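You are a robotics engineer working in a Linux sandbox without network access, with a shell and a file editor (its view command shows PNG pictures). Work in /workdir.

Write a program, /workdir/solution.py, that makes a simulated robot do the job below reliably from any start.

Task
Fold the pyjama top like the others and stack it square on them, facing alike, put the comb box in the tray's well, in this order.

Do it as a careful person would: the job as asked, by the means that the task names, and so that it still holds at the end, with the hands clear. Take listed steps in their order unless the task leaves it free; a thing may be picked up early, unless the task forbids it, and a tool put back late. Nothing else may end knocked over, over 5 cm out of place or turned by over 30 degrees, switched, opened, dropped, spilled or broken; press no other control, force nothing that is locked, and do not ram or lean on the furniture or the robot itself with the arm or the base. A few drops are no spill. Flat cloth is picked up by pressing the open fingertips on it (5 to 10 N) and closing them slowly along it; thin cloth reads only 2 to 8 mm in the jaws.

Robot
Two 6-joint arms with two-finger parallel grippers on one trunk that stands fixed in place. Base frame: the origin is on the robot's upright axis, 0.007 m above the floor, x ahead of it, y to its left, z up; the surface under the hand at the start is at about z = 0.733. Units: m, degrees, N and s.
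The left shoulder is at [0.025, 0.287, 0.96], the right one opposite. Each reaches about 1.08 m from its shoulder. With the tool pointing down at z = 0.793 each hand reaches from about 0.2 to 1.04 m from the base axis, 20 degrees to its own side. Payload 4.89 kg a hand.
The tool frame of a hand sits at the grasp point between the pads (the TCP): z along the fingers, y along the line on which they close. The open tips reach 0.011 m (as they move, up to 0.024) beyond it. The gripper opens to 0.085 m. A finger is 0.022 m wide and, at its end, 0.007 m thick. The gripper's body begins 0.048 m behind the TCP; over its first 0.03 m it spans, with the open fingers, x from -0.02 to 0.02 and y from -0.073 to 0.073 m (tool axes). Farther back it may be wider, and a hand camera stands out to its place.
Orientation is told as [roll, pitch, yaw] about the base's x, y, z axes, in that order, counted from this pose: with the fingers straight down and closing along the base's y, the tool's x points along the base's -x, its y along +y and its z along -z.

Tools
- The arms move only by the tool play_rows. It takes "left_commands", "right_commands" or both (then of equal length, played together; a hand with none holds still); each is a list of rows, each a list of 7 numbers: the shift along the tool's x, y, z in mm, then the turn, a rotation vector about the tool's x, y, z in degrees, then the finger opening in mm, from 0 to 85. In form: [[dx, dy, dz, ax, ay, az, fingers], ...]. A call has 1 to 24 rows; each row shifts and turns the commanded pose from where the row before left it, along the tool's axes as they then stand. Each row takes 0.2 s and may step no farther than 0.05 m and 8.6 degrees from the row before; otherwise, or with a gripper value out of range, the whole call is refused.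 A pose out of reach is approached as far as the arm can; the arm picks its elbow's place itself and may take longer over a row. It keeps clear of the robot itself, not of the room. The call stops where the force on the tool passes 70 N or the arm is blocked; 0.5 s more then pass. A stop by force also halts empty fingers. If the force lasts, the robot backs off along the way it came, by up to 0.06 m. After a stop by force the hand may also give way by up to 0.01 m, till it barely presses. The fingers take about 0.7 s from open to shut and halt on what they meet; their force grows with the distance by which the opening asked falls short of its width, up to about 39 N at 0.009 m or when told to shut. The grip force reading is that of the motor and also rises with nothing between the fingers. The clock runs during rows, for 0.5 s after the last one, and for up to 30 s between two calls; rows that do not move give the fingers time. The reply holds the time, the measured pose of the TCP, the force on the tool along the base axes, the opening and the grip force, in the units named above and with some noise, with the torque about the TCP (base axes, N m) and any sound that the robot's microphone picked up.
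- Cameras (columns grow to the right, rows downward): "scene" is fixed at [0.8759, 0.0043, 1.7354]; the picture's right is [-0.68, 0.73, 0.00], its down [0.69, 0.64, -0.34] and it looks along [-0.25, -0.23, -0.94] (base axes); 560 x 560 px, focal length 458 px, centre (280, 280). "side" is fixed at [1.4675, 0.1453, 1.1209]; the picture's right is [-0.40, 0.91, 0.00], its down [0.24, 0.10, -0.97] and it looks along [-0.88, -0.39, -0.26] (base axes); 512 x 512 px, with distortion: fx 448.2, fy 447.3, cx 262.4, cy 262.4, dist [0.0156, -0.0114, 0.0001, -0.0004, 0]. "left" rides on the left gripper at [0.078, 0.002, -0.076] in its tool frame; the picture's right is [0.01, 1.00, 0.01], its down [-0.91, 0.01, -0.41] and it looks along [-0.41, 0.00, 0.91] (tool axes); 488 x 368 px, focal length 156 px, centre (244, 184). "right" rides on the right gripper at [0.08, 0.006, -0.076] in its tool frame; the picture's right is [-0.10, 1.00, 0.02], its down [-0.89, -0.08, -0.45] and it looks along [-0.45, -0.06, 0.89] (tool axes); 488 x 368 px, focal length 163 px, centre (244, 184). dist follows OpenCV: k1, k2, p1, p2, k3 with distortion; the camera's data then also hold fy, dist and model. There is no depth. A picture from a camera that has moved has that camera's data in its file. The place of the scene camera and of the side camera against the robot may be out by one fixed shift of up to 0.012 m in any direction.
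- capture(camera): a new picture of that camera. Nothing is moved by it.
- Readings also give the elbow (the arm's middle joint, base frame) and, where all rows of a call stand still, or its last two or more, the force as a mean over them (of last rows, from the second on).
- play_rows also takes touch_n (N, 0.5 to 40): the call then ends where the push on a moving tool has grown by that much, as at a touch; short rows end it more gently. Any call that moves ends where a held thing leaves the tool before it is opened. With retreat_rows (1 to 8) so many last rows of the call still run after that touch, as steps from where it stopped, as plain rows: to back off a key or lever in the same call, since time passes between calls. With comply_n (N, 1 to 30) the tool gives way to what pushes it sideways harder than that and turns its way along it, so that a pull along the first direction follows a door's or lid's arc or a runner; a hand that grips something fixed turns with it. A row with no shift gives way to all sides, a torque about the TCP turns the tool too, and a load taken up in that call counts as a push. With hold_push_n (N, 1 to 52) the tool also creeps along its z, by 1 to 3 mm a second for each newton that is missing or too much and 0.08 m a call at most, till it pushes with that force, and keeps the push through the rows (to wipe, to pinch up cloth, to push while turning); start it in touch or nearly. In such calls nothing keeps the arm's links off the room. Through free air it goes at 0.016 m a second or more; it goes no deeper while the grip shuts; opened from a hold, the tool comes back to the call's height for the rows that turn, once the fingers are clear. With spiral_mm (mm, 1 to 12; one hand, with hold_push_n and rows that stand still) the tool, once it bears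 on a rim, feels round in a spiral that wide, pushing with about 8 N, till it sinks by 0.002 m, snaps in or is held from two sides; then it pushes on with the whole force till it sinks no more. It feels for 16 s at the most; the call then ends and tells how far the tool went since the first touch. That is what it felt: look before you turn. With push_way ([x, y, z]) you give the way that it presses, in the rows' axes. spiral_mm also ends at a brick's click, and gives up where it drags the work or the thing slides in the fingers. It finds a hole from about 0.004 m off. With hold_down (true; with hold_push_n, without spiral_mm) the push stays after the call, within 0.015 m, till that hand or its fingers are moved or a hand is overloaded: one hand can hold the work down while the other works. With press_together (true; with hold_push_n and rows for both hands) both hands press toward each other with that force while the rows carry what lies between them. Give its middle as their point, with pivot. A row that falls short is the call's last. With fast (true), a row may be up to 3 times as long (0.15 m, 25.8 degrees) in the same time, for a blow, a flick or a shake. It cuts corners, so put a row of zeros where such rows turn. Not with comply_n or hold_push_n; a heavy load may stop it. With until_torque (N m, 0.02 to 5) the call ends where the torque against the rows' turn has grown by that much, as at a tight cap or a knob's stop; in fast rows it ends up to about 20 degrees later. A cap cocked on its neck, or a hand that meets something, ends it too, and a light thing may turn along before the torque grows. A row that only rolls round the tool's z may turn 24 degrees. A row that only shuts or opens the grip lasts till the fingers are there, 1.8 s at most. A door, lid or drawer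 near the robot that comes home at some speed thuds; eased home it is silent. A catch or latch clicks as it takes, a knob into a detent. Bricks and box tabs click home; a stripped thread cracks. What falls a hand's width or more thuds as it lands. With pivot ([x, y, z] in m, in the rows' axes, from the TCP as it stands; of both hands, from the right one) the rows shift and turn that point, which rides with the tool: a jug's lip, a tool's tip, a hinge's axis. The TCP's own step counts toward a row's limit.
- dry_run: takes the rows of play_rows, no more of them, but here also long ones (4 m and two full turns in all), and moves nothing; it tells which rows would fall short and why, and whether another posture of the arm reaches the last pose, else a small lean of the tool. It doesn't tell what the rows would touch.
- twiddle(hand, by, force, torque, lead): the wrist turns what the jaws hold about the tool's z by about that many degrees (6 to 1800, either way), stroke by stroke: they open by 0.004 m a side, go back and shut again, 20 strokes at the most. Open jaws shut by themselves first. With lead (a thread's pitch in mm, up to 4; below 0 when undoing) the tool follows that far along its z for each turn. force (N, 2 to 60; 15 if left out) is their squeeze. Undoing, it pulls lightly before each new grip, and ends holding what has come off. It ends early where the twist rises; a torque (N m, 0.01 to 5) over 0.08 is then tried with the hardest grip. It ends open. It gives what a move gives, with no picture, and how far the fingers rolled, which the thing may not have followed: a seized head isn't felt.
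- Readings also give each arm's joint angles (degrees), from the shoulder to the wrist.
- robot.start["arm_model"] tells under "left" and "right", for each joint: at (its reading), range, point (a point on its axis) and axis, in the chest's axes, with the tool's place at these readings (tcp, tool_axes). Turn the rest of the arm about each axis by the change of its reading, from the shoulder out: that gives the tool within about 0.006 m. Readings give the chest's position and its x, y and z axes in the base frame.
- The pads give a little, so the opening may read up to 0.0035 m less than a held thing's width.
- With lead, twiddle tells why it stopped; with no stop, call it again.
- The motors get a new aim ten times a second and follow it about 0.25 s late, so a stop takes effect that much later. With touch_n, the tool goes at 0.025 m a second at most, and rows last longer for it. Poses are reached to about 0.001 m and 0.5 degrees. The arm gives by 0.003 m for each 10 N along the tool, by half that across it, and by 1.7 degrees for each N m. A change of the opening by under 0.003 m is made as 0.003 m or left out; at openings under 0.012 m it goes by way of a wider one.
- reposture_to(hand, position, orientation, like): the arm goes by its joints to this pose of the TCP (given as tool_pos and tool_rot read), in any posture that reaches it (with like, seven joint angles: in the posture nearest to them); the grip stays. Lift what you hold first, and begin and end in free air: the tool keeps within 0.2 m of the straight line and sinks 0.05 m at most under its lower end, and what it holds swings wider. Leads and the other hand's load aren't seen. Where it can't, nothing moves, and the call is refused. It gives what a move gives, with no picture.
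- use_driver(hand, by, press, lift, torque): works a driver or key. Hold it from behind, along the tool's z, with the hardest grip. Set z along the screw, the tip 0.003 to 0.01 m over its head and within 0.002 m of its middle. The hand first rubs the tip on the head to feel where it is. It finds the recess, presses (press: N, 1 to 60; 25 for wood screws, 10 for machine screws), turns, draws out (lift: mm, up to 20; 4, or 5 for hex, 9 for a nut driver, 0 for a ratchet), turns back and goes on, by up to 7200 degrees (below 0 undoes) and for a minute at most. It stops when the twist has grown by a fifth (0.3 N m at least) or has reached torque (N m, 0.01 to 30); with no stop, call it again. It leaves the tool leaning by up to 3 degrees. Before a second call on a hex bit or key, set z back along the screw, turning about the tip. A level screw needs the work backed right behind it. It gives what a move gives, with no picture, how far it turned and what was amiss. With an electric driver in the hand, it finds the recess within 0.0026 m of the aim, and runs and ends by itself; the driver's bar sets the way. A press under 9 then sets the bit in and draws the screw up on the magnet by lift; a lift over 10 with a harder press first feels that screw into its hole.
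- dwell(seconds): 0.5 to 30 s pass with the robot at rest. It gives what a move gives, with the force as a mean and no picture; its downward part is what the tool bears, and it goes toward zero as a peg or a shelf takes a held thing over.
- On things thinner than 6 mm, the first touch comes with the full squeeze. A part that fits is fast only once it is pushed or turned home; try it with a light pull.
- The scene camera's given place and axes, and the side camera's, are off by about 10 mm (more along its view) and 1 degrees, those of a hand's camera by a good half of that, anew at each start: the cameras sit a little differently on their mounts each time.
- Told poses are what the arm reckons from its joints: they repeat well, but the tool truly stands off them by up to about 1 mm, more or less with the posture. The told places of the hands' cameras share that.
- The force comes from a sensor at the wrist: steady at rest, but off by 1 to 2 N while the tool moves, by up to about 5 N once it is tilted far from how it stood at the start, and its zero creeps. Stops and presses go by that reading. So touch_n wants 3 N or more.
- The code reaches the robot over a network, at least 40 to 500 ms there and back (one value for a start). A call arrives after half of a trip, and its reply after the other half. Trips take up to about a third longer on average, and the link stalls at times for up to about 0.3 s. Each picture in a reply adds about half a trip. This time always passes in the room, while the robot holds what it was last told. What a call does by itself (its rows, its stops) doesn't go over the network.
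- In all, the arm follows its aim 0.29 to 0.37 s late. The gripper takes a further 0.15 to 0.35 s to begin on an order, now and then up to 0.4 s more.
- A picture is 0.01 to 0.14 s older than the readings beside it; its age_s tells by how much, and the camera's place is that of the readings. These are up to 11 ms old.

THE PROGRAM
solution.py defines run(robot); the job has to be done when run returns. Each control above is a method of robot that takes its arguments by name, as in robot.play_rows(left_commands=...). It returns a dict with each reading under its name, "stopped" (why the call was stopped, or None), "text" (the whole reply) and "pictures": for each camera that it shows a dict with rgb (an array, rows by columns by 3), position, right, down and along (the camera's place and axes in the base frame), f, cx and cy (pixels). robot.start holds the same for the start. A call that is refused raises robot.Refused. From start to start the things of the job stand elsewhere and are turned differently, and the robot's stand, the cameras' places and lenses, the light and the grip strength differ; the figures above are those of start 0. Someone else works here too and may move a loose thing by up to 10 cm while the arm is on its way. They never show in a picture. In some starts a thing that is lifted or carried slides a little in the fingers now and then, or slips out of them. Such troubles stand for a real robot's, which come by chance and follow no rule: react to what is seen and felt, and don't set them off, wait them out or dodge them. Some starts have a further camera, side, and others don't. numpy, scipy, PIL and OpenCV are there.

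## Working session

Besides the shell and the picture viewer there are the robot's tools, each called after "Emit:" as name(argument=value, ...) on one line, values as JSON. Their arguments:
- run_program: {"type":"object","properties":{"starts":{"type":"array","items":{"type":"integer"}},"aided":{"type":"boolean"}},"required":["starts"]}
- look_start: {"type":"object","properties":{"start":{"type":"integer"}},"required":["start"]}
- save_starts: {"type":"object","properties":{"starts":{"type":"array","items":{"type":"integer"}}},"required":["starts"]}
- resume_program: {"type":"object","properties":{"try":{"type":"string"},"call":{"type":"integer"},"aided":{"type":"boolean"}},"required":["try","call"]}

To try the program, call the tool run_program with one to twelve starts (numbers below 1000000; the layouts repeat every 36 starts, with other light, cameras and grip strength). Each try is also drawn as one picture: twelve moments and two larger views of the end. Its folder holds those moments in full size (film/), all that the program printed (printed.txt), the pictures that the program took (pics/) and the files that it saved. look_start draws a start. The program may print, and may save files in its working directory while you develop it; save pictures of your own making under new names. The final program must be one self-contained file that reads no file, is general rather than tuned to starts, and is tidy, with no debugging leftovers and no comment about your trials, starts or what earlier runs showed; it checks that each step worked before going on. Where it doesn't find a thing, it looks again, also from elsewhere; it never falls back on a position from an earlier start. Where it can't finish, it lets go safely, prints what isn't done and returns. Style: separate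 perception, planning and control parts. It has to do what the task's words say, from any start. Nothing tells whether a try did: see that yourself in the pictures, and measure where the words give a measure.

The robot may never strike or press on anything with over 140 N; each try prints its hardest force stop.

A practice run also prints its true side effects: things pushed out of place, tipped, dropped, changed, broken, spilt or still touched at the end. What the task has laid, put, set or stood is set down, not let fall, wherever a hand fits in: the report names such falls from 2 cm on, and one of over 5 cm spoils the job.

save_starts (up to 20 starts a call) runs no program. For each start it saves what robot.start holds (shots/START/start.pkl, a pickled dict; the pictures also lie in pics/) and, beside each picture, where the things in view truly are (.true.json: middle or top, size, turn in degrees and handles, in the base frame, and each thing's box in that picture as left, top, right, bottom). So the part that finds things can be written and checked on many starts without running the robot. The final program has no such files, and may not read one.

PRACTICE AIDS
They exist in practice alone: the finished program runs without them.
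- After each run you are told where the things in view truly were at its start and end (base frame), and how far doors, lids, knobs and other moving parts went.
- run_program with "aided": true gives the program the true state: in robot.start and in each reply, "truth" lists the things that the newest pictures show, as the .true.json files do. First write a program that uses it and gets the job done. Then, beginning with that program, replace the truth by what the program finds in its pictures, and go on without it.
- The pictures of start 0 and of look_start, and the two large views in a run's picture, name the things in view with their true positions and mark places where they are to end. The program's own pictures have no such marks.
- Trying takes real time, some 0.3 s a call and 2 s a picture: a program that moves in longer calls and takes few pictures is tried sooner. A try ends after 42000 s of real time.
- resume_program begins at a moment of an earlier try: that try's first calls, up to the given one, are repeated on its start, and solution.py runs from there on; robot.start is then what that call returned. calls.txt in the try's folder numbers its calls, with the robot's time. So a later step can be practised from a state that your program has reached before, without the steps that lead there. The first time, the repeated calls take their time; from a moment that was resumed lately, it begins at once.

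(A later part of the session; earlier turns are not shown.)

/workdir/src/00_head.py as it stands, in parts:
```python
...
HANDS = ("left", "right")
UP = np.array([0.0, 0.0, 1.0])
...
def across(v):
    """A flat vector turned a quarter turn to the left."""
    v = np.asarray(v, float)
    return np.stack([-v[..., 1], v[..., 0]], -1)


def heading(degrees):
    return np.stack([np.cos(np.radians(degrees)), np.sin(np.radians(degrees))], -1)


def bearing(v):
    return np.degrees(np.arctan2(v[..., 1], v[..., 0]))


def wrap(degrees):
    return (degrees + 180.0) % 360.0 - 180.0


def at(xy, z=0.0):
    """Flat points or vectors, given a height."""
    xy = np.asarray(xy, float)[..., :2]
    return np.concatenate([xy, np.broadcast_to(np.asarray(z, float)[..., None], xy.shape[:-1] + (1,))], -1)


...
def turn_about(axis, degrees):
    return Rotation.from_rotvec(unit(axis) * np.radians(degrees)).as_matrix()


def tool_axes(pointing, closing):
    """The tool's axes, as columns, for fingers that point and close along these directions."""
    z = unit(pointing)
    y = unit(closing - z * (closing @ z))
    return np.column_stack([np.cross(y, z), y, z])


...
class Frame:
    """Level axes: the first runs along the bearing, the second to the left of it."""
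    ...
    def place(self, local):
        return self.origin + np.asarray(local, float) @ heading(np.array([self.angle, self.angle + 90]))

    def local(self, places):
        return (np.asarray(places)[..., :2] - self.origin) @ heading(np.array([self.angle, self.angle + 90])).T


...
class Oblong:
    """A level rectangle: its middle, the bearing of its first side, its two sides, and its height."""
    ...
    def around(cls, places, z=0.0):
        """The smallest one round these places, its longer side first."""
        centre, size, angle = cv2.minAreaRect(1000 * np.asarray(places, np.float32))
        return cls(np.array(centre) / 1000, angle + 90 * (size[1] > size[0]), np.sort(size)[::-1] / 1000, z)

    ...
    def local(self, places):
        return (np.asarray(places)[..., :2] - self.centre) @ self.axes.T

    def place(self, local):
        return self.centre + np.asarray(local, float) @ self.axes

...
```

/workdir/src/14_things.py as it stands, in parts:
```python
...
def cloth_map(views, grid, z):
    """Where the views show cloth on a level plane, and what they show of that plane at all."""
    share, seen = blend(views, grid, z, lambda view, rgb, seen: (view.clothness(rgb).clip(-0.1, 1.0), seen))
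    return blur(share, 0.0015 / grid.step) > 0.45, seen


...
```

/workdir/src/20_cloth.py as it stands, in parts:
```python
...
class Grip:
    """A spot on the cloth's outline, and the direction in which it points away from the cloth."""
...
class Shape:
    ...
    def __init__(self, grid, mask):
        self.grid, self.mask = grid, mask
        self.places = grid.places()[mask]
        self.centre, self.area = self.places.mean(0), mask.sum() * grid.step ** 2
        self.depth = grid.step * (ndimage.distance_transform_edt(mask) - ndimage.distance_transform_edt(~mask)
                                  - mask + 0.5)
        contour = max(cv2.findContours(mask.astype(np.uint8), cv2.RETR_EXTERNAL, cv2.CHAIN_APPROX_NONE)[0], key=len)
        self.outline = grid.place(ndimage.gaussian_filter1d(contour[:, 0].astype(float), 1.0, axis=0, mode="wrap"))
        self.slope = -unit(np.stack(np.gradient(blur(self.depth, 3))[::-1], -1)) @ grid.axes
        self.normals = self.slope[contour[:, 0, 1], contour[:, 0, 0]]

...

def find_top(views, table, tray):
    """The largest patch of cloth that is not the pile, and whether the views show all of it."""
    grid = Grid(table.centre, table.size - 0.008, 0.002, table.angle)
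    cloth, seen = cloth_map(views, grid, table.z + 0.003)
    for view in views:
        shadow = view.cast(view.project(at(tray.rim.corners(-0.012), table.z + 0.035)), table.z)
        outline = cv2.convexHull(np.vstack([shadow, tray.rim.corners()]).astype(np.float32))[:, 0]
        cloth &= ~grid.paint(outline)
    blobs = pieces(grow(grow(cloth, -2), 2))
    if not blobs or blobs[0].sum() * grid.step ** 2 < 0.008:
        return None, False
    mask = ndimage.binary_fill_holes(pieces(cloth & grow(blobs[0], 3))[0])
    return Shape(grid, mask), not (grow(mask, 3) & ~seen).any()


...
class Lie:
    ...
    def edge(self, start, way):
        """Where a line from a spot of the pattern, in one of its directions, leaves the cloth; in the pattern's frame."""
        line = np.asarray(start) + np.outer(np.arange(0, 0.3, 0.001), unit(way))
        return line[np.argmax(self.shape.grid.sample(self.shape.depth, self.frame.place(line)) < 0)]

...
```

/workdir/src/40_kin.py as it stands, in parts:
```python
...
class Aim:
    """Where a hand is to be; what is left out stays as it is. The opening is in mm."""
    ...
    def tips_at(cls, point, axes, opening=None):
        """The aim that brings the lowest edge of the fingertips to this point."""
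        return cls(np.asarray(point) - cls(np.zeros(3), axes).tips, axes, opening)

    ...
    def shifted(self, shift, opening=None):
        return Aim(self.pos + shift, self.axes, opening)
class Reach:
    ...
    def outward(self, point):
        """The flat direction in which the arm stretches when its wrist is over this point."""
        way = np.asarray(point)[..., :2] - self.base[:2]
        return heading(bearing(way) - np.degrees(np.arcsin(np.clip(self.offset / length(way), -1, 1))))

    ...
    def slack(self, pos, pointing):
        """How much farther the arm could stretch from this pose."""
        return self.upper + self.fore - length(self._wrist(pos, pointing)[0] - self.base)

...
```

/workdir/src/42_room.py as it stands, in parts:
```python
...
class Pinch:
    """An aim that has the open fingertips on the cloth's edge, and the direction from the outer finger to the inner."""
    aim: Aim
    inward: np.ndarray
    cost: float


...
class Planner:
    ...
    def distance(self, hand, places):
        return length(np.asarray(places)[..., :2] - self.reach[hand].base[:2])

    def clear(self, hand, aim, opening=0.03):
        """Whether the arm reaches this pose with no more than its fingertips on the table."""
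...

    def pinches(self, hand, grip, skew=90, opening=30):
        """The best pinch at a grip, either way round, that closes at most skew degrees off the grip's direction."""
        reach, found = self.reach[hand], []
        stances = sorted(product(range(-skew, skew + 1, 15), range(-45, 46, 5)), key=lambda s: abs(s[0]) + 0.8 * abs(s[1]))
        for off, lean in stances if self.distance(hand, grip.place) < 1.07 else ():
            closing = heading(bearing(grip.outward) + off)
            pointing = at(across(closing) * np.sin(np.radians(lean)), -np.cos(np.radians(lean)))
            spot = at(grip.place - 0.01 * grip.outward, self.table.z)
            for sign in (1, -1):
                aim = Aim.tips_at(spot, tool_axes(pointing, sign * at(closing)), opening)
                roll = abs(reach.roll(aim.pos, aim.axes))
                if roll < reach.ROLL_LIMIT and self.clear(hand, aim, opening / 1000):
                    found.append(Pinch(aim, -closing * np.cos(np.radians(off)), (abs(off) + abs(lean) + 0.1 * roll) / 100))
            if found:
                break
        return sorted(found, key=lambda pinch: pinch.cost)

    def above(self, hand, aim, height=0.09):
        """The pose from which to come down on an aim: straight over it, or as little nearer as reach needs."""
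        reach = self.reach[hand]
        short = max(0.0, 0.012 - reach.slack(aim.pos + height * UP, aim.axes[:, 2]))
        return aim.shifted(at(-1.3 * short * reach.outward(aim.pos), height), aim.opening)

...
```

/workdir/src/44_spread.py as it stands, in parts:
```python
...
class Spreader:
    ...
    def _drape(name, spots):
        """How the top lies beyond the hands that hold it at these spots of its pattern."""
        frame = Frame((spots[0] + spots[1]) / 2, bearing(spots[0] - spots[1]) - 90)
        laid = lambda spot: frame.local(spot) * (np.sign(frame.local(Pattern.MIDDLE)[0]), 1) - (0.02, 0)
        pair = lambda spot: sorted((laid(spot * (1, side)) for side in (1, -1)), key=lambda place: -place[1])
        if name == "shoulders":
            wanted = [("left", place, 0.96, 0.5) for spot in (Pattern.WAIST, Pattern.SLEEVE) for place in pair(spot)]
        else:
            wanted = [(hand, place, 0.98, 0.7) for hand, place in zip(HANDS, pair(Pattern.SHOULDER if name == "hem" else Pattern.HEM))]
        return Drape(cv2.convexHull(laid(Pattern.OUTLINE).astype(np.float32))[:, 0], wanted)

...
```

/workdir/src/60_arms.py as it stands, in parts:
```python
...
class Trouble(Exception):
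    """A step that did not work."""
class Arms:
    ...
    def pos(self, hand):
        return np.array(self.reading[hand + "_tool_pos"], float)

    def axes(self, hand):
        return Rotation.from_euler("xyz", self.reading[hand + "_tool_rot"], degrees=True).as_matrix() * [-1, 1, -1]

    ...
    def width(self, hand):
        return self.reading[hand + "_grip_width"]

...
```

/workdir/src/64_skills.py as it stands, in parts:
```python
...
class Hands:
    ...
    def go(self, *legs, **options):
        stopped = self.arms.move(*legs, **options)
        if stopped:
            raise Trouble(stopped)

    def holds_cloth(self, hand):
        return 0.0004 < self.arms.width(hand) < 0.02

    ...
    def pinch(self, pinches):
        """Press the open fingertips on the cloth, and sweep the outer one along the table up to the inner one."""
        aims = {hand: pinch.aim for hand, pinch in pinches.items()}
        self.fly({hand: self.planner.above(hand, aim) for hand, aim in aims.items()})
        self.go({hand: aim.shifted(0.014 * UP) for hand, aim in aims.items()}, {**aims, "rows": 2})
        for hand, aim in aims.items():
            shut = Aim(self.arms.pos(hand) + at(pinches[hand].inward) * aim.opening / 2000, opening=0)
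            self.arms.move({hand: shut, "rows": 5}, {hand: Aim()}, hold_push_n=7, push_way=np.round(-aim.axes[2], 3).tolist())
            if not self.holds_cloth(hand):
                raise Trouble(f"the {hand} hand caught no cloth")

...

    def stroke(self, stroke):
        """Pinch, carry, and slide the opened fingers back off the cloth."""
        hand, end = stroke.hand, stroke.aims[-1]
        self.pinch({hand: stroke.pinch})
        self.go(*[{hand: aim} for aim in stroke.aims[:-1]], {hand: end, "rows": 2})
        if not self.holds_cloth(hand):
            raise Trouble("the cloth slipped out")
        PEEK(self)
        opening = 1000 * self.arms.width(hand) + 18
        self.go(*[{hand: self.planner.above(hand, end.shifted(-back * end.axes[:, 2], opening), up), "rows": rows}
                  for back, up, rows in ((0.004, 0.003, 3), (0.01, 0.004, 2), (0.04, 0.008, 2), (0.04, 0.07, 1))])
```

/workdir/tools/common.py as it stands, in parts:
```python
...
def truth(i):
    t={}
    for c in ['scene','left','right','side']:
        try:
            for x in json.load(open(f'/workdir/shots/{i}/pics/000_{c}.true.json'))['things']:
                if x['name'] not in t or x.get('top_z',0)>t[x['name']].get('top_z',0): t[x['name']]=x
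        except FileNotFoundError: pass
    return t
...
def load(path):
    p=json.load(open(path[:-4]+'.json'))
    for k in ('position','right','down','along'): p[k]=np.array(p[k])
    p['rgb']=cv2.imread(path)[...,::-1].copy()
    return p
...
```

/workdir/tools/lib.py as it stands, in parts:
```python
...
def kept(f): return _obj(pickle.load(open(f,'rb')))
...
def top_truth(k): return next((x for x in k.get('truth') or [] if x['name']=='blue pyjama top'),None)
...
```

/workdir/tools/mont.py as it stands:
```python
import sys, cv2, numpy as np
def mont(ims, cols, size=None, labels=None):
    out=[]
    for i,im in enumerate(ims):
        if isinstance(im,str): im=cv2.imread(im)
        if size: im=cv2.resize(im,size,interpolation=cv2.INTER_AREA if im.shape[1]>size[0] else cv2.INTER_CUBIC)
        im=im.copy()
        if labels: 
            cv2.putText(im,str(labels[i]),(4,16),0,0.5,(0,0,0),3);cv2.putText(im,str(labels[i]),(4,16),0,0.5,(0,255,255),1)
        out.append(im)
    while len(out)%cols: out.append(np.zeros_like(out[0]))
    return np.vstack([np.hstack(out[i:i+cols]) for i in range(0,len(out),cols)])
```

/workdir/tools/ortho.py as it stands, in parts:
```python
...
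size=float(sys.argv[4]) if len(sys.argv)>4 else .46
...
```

View /workdir/view/a.png

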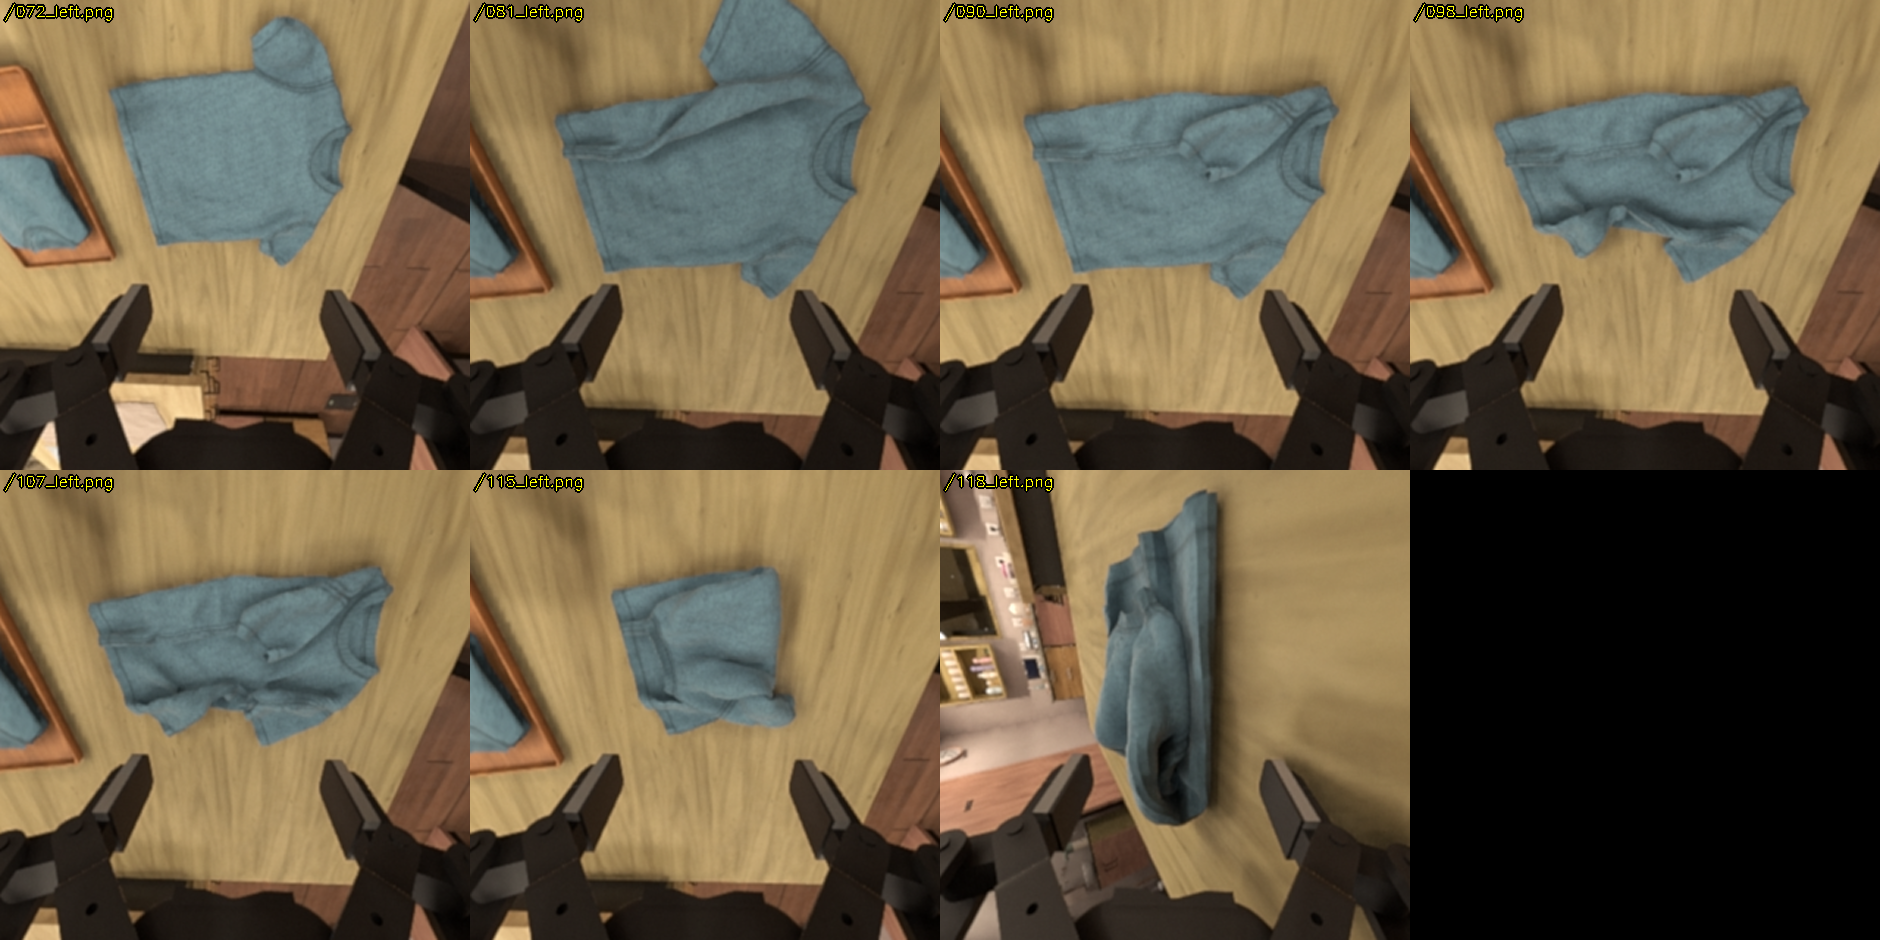

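```bash
cd /workdir/tools && cat > st2.py <<'E'
from lib import *
for i in (0,5,11,21,27):
    for x in json.load(open(glob.glob(f'/workdir/shots/{i}/pics/*scene.true.json')[0])) if 1 else []:
        if isinstance(x,dict) and 'folded' in x['name']: print(i,{k:v for k,v in x.items() if k not in('box','name')})
k=kept('/workdir/runs/016_start21/k10_look.pkl'); print(top_truth(k))
k=kept('/workdir/runs/016_start21/k09_look.pkl'); print(top_truth(k))
E
python st2.py; cat common.py | head -20; cat ortho.py
```

```text
{'name': 'blue pyjama top', 'centre': [0.753, 0.279, 0.759], 'corners': [[0.695, 0.381, 0.763], [0.656, 0.203, 0.767], [0.856, 0.196, 0.748], [0.876, 0.346, 0.748]], 'top_z': 0.791, 'own_corners': [[0.789, 0.218, 0.754], [0.764, 0.302, 0.768], [0.757, 0.287, 0.763], [0.745, 0.234, 0.762]], 'lies_open': 0.31, 'neck': [0.868, 0.259, 0.745]}
{'name': 'blue pyjama top', 'centre': [0.825, 0.263, 0.752], 'corners': [[0.65, 0.374, 0.749], [0.619, 0.21, 0.75], [0.976, 0.159, 0.756], [1.005, 0.315, 0.755]], 'top_z': 0.778, 'own_corners': [[0.631, 0.257, 0.757], [0.651, 0.326, 0.768], [0.884, 0.276, 0.778], [0.863, 0.209, 0.77]], 'lies_open': 0.54, 'neck': [0.999, 0.229, 0.745]}
import json,pickle,sys,glob
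import numpy as np, cv2
from mont import mont
def truth(i):
    t={}
    for c in ['scene','left','right','side']:
        try:
            for x in json.load(open(f'/workdir/shots/{i}/pics/000_{c}.true.json'))['things']:
                if x['name'] not in t or x.get('top_z',0)>t[x['name']].get('top_z',0): t[x['name']]=x
        except FileNotFoundError: pass
    return t
def start(i): return pickle.load(open(f'/workdir/shots/{i}/start.pkl','rb'))
def load(path):
    p=json.load(open(path[:-4]+'.json'))
    for k in ('position','right','down','along'): p[k]=np.array(p[k])
    p['rgb']=cv2.imread(path)[...,::-1].copy()
    return p
def ortho(p,x0,x1,y0,y1,z,res):
    xs=np.arange(x1,x0,-res); ys=np.arange(y1,y0,-res)
    X,Y=np.meshgrid(xs,ys,indexing='ij')
# ortho.py run surveyrun cols [size]: looks as maps in the top's frame
from lib import *
PAT=Pattern(); cols=int(sys.argv[3]); ims=[];lab=[]
size=float(sys.argv[4]) if len(sys.argv)>4 else .46
for d in rundirs(sys.argv[1]):
    S=kept(f"/workdir/runs/{sys.argv[2]}_start{d.split('start')[1]}/k01_survey.pkl"); tab,tray=S['table'],S['tray']; fr=None
    for f in sorted(glob.glob(d+'/k*_look.pkl')+glob.glob(d+'/k*_pile.pkl')):
        k=kept(f); v=k['views'][-1]; t=top_truth(k)
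        if 'pile' in f:
            p=tray.pile; g=Grid(p.centre,.3,.3*cols/1880,p.angle); im=bgr(v.plan(g,tab.z+.04)[0]*170/v.wood[1]); poly(im,g,replace(p,size=np.array([.18,.16])).corners(),(0,255,255))
            for x in k['truth']:
                if x['name']=='folded pyjama top':
                    for c in x['corners']: dot(im,g,c,(255,255,255))
        else:
            s,_=find_top(k['views'],tab,tray)
            L=PAT.fits(s)[0]; fr=L.centred().frame if fr is None or s.area>.106 and L.score>.9 else fr
            g=Grid(fr.place((.19,0)),size,size*cols/1880,fr.angle); im=bgr(v.plan(g,tab.z+.006)[0]*170/v.wood[1])
            poly(im,g,fr.place([(0,.08),(.38,.08),(.38,-.08),(0,-.08)]),(0,255,255))
        if t:
            for p,c in zip(t['own_corners']+[t['neck']],[(0,0,255)]*2+[(0,255,0)]*2+[(255,0,255)]): dot(im,g,p,c)
        ims.append(cv2.resize(up(im),(1880//cols,)*2)); lab.append(f"{d.split('start')[1]}.{f.split('/k')[-1][:2]} h{t['top_z']-tab.z:.3f}" if t else '')
cv2.imwrite('../view/a.png',mont(ims,cols,None,lab))
```

```bash
cd /workdir/tools && cat > st2.py <<'E'
from lib import *
R=[]
T=pickle.load(open('/workdir/tools/tables.pkl','rb'))
for i in range(36):
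    w=truth(i)["tray's well"]; F=Frame(np.array(w['top'][:2]),w['yaw']+90)
    xs=sorted([x for x in json.load(open(f'/workdir/shots/{i}/pics/000_scene.true.json'))['things'] if 'folded' in x['name']],key=lambda x:x['top_z'])
    if i==0: print(xs)
    r=[]
    for x in xs:
        o=Oblong.around(np.array(x['corners'])[:,:2]); r+=[*F.local(o.centre),*o.size,wrap(4*(o.angle-F.angle))/4,x['top_z']-T[i]['z']]
    if len(r)==12: R.append(r)
R=np.array(R); print(len(R)); print(R.mean(0)); print(R.min(0)); print(R.max(0))
E
python st2.py
```

```text
[]
7
[ 0.159 -0.007  0.18   0.159 -1.708  0.024  0.16  -0.008  0.192  0.15  -1.524  0.044]
[ 0.152 -0.013  0.173  0.142 -3.699  0.024  0.15  -0.011  0.173  0.143 -2.524  0.044]
[ 0.166 -0.004  0.198  0.166 -0.709  0.025  0.168 -0.001  0.2    0.166  0.379  0.045]
```

```bash
cd /workdir
python - <<'E'
import re
p='/workdir/src/42_room.py'; s=open(p).read()
s=s.replace('''    """An aim that has the open fingertips on the cloth's edge, and the direction from the outer finger to the inner."""
    aim: Aim
    inward: np.ndarray
    cost: float
''','''    """An aim that has the open fingertips at the cloth's edge, the direction from the outer finger to the inner,
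    and the hand's shift while they shut."""
    aim: Aim
    inward: np.ndarray
    shift: np.ndarray
    cost: float
''')
a=s.index('    def pinches(self'); b=s.index('    def above(self')
s=s[:a]+'''    def stances(self, hand, grip, off, lean, opening=30, slant=0):
        """The pinches, either way round, that close so many degrees off a grip's direction.

        The hand leans along the cloth's edge, and slants toward the cloth with its outer finger on the table.
        """
        reach, closing = self.reach[hand], heading(bearing(grip.outward) + off)
        inward, half = -closing * np.cos(np.radians(off)), heading(slant) * opening / 2000
        tilt = turn_about(at(across(closing)), slant) @ turn_about(at(closing), lean)
        spot = at(grip.place + (0.005 - half[0]) * grip.outward, self.table.z + 1.25 * half[1])
        for sign in (1, -1):
            aim = Aim.tips_at(spot, tilt @ tool_axes(-UP, sign * at(closing)), opening)
            roll = abs(reach.roll(aim.pos, aim.axes))
            if roll < reach.ROLL_LIMIT and self.clear(hand, aim, opening / 1000):
                yield Pinch(aim, inward, at(half[0] * inward, -half[1]), (abs(off) + abs(lean) + 0.1 * roll) / 100)

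    def pinches(self, hand, grip, skew=90):
        """The most upright pinches at a grip that close at most skew degrees off its direction."""
        stances = sorted(product(range(-skew, skew + 1, 15), range(-45, 46, 5)), key=lambda s: abs(s[0]) + 0.8 * abs(s[1]))
        for stance in stances if self.distance(hand, grip.place) < 1.07 else ():
            if found := sorted(self.stances(hand, grip, *stance), key=lambda pinch: pinch.cost):
                return found
        return []

'''+s[b:]
open(p,'w').write(s)

p='/workdir/src/64_skills.py'; s=open(p).read()
s=s.replace('''        for hand, aim in aims.items():
            shut = Aim(self.arms.pos(hand) + at(pinches[hand].inward) * aim.opening / 2000, opening=0)
''','''        for hand, aim in aims.items():
            shut = Aim(self.arms.pos(hand) + pinches[hand].shift, opening=0)
''')
a=s.index('    def stroke(self')
s=s[:a]+'''    def follow(self, hand, aims):
        self.go(*[{hand: aim} for aim in aims[:-1]], {hand: aims[-1], "rows": 2})
        if not self.holds_cloth(hand):
            raise Trouble("the cloth slipped out")

    def slide_off(self, hand, end):
        """Open a little, and draw the fingers back off the cloth."""
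        opening = 1000 * self.arms.width(hand) + 18
        self.go(*[{hand: self.planner.above(hand, end.shifted(-back * end.axes[:, 2], opening), up), "rows": rows}
                  for back, up, rows in ((0.004, 0.003, 3), (0.01, 0.004, 2), (0.04, 0.008, 2), (0.04, 0.07, 1))])

    def stroke(self, stroke):
        self.pinch({stroke.hand: stroke.pinch})
        self.follow(stroke.hand, stroke.aims)
        self.slide_off(stroke.hand, stroke.aims[-1])
'''
open(p,'w').write(s)

p='/workdir/src/20_cloth.py'; s=open(p).read()
s=s.replace("def find_top(views, table, tray):","def find_top(views, table, tray, height=0.003):").replace("cloth_map(views, grid, table.z + 0.003)","cloth_map(views, grid, table.z + height)")
s=s.replace('''        self.grid, self.mask = grid, mask
''','''        self.grid, mask = grid, np.pad(mask[1:-1, 1:-1], 1)
''')
open(p,'w').write(s)
E
grep -n "\.mask" src/*.py tools/looks.py tools/ortho.py
cat > src/46_fold.py <<'E'


# =====================================================================================
# Planning: folds, and the way onto the pile
# =====================================================================================

@dataclass
class Stroke:
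    """One hand pinches the cloth, carries it through some aims, and lets it go."""
    hand: str
    pinch: Pinch
    aims: list
    cost: float


class Folder:
    """Plans the strokes that fold the top and that take it to the pile."""

    BITE = 0.022  # how far from the cloth's edge the fingertips hold it
    LEAN = 40
    ARC = 0.09

    def __init__(self, planner):
        self.planner, self.z = planner, planner.table.z

    def _reaching(self, hand, tips, axes):
        """The aim for these fingertips, tilted outward from these axes as far as reach needs; and that tilt."""
        reach = self.planner.reach[hand]
        for tilt in range(0, 80, 3):
            aim = Aim.tips_at(tips, turn_about(-at(across(reach.outward(tips))), tilt) @ axes)
            if reach.slack(aim.pos, aim.axes[:, 2]) > 0.015:
                break
        return aim, tilt

    def _stroke(self, hand, pinch, poses):
        """The stroke through these fingertips and axes, if the arm can make it."""
        reach = self.planner.reach[hand]
        aims, tilts = zip(*(self._reaching(hand, *pose) for pose in poses))
        rolls = np.array([reach.roll(aim.pos, aim.axes) for aim in (pinch.aim, *aims)])
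        if (np.abs(rolls).max() < reach.ROLL_LIMIT and np.abs(np.diff(rolls)).max() < 120
                and all(self.planner.clear(hand, aim, 0.0) for aim in aims)):
            return Stroke(hand, pinch, aims, pinch.cost + max(tilts) / 50 + self.planner.distance(hand, aims[-1].pos))
        return None

    @staticmethod
    def _cheapest(strokes):
        return min(filter(None, strokes), key=lambda stroke: stroke.cost, default=None)

    def fold(self, edge, span, height, drag=0.0):
        """Turn the cloth's edge over, and lay it at this height and this span along the first axis of the edge's frame.

        With drag, all the cloth is first drawn that far the other way.
        """
        parts = np.linspace(0, 1, 4 + int(span / 0.04))[1:]
        radius = span / 2 - self.BITE
        spots = np.column_stack([span / 2 - drag - radius * np.cos(np.pi * parts),
                                 min(0.8 * radius, self.ARC) * np.sin(np.pi * parts) + height * parts, parts])
        if drag:
            spots = np.vstack([(self.BITE, 0.015, 0.0), (self.BITE - drag, 0.025, 0.0), spots])

        def poses(pinch):
            skew = wrap(bearing(pinch.inward) - edge.angle)
            return [(at(edge.place((x, 0.0)), self.z + z),
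                     turn_about(at(heading(edge.angle + 90)), self.LEAN * np.clip(2 * part - 0.8, 0, 1))
                     @ turn_about(UP, -2 * skew * part) @ pinch.aim.axes) for x, z, part in spots]

        return self._cheapest(self._stroke(hand, pinch, poses(pinch)) for hand in HANDS
                              for pinch in self.planner.pinches(hand, Grip(edge.origin, -heading(edge.angle)), 30))

    def transfer(self, packet, face_up, pile, sides=(90, -90), slant=35, opening=55):
        """Hang a folded top by the middle of one side, and lay it on the pile with its front up."""
        strokes = []
        for hand, side, lean in product(HANDS, sides, range(-30, 31, 10)):
            half = packet.size[int(side % 180 > 0)] / 2
            hang = 2 * half - 0.035
            start, goal = Frame(packet.centre, packet.angle + side), Frame(pile.centre, pile.angle + (side if face_up else -side))
            turn = wrap(goal.angle - start.angle + (0 if face_up else 180))
            grip = Grip(start.place((half, 0.0)), heading(start.angle))
            for pinch, turn in product(self.planner.stances(hand, grip, 0, lean, opening, slant), (turn, turn - 360 * np.sign(turn))[:1 + (abs(turn) > 110)]):
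                upright = turn_about(at(heading(start.angle + 90)), -slant) @ pinch.aim.axes

                def swung(frame, z, angle, turned, most):
                    x, height = hang * heading(angle) * (1 - 0.05 * np.sin(np.radians(2 * angle)))
                    return (at(frame.place((x - half, 0.0)), z + height + 0.008),
                            turn_about(at(heading(frame.angle + 90)), min(90 - angle, most)) @ turn_about(UP, turned) @ upright)

                up = [swung(start, self.z, angle, 0, slant) for angle in (20, 45, 70)]
                down = [swung(goal, pile.z, angle, turn, 55) for angle in range(90, -1, -15)]
                over = [(at(up[-1][0] * (1 - part) + down[0][0] * part, pile.z + hang + 0.04), turn_about(UP, turn * part) @ upright)
                        for part in np.linspace(0, 1, 5)]
                strokes.append(self._stroke(hand, pinch, up + over + down))
        return self._cheapest(strokes)
E
```

```text
(no output)
```

```bash
cd /workdir && python - <<'E'
p='/workdir/src/44_spread.py'; s=open(p).read()
s=s.replace('''        if name == "shoulders":
            drapes = [drapes[face_up == bool(spots[0][1] < 0)]]
''','''        if name in ("shoulders", "hem") and face_up is not None:
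            drapes = [drapes[int(face_up ^ (spots[0][1] > 0) ^ (name == "hem"))]]
''')
open(p,'w').write(s)
E
cat tools/f3.py
```

```text
from fake import *
lib.DBG=lib.LOG=lambda *a,**k:None
PAT=Pattern()
for d in rundirs(sys.argv[1]):
    S=kept(glob.glob(d+'/k*_survey.pkl')[0]); tab,tray=S['table'],S['tray']
    for f in sorted(glob.glob(d+'/k*_look.pkl'))[1:]:
        R=Fake(); arms=Arms(R); P=Planner(arms.reach,tab,tray); H=Hands(arms,P); t=time.time(); k=kept(f)
        s,_=find_top(k['views'],tab,tray); lie=PAT.fits(s)[0]; H.fly({'left':P.viewpoint('left',s.centre,.45)})
        l=lie.frame.local(np.array(top_truth(k)['own_corners'])); fu=bool(l[3,1]>l[2,1]) if lie.score>.5 and lie.collar() is not None else None
        hg=Spreader(P).choose(lie,fu); t1=time.time(); out=[]
        lib.LOG=lambda *a:out.append(a)
        try: w=H.hang_and_lay(hg); H.fly({'left':P.viewpoint('left',w,.45)})
        except Trouble as e: print(f[-22:],hg.name,e); continue
        h=out[0][2]
        print(f.split('start')[1][:6],'%.2f'%lie.score,fu,hg.name,h.frame.origin.round(2),h.frame.angle,'to' if h.frame.local(w)[0]>0 else 'away',np.round(list(h.twists.values())),'%.1f'%(t1-t),R.bad[:1] or '')
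```

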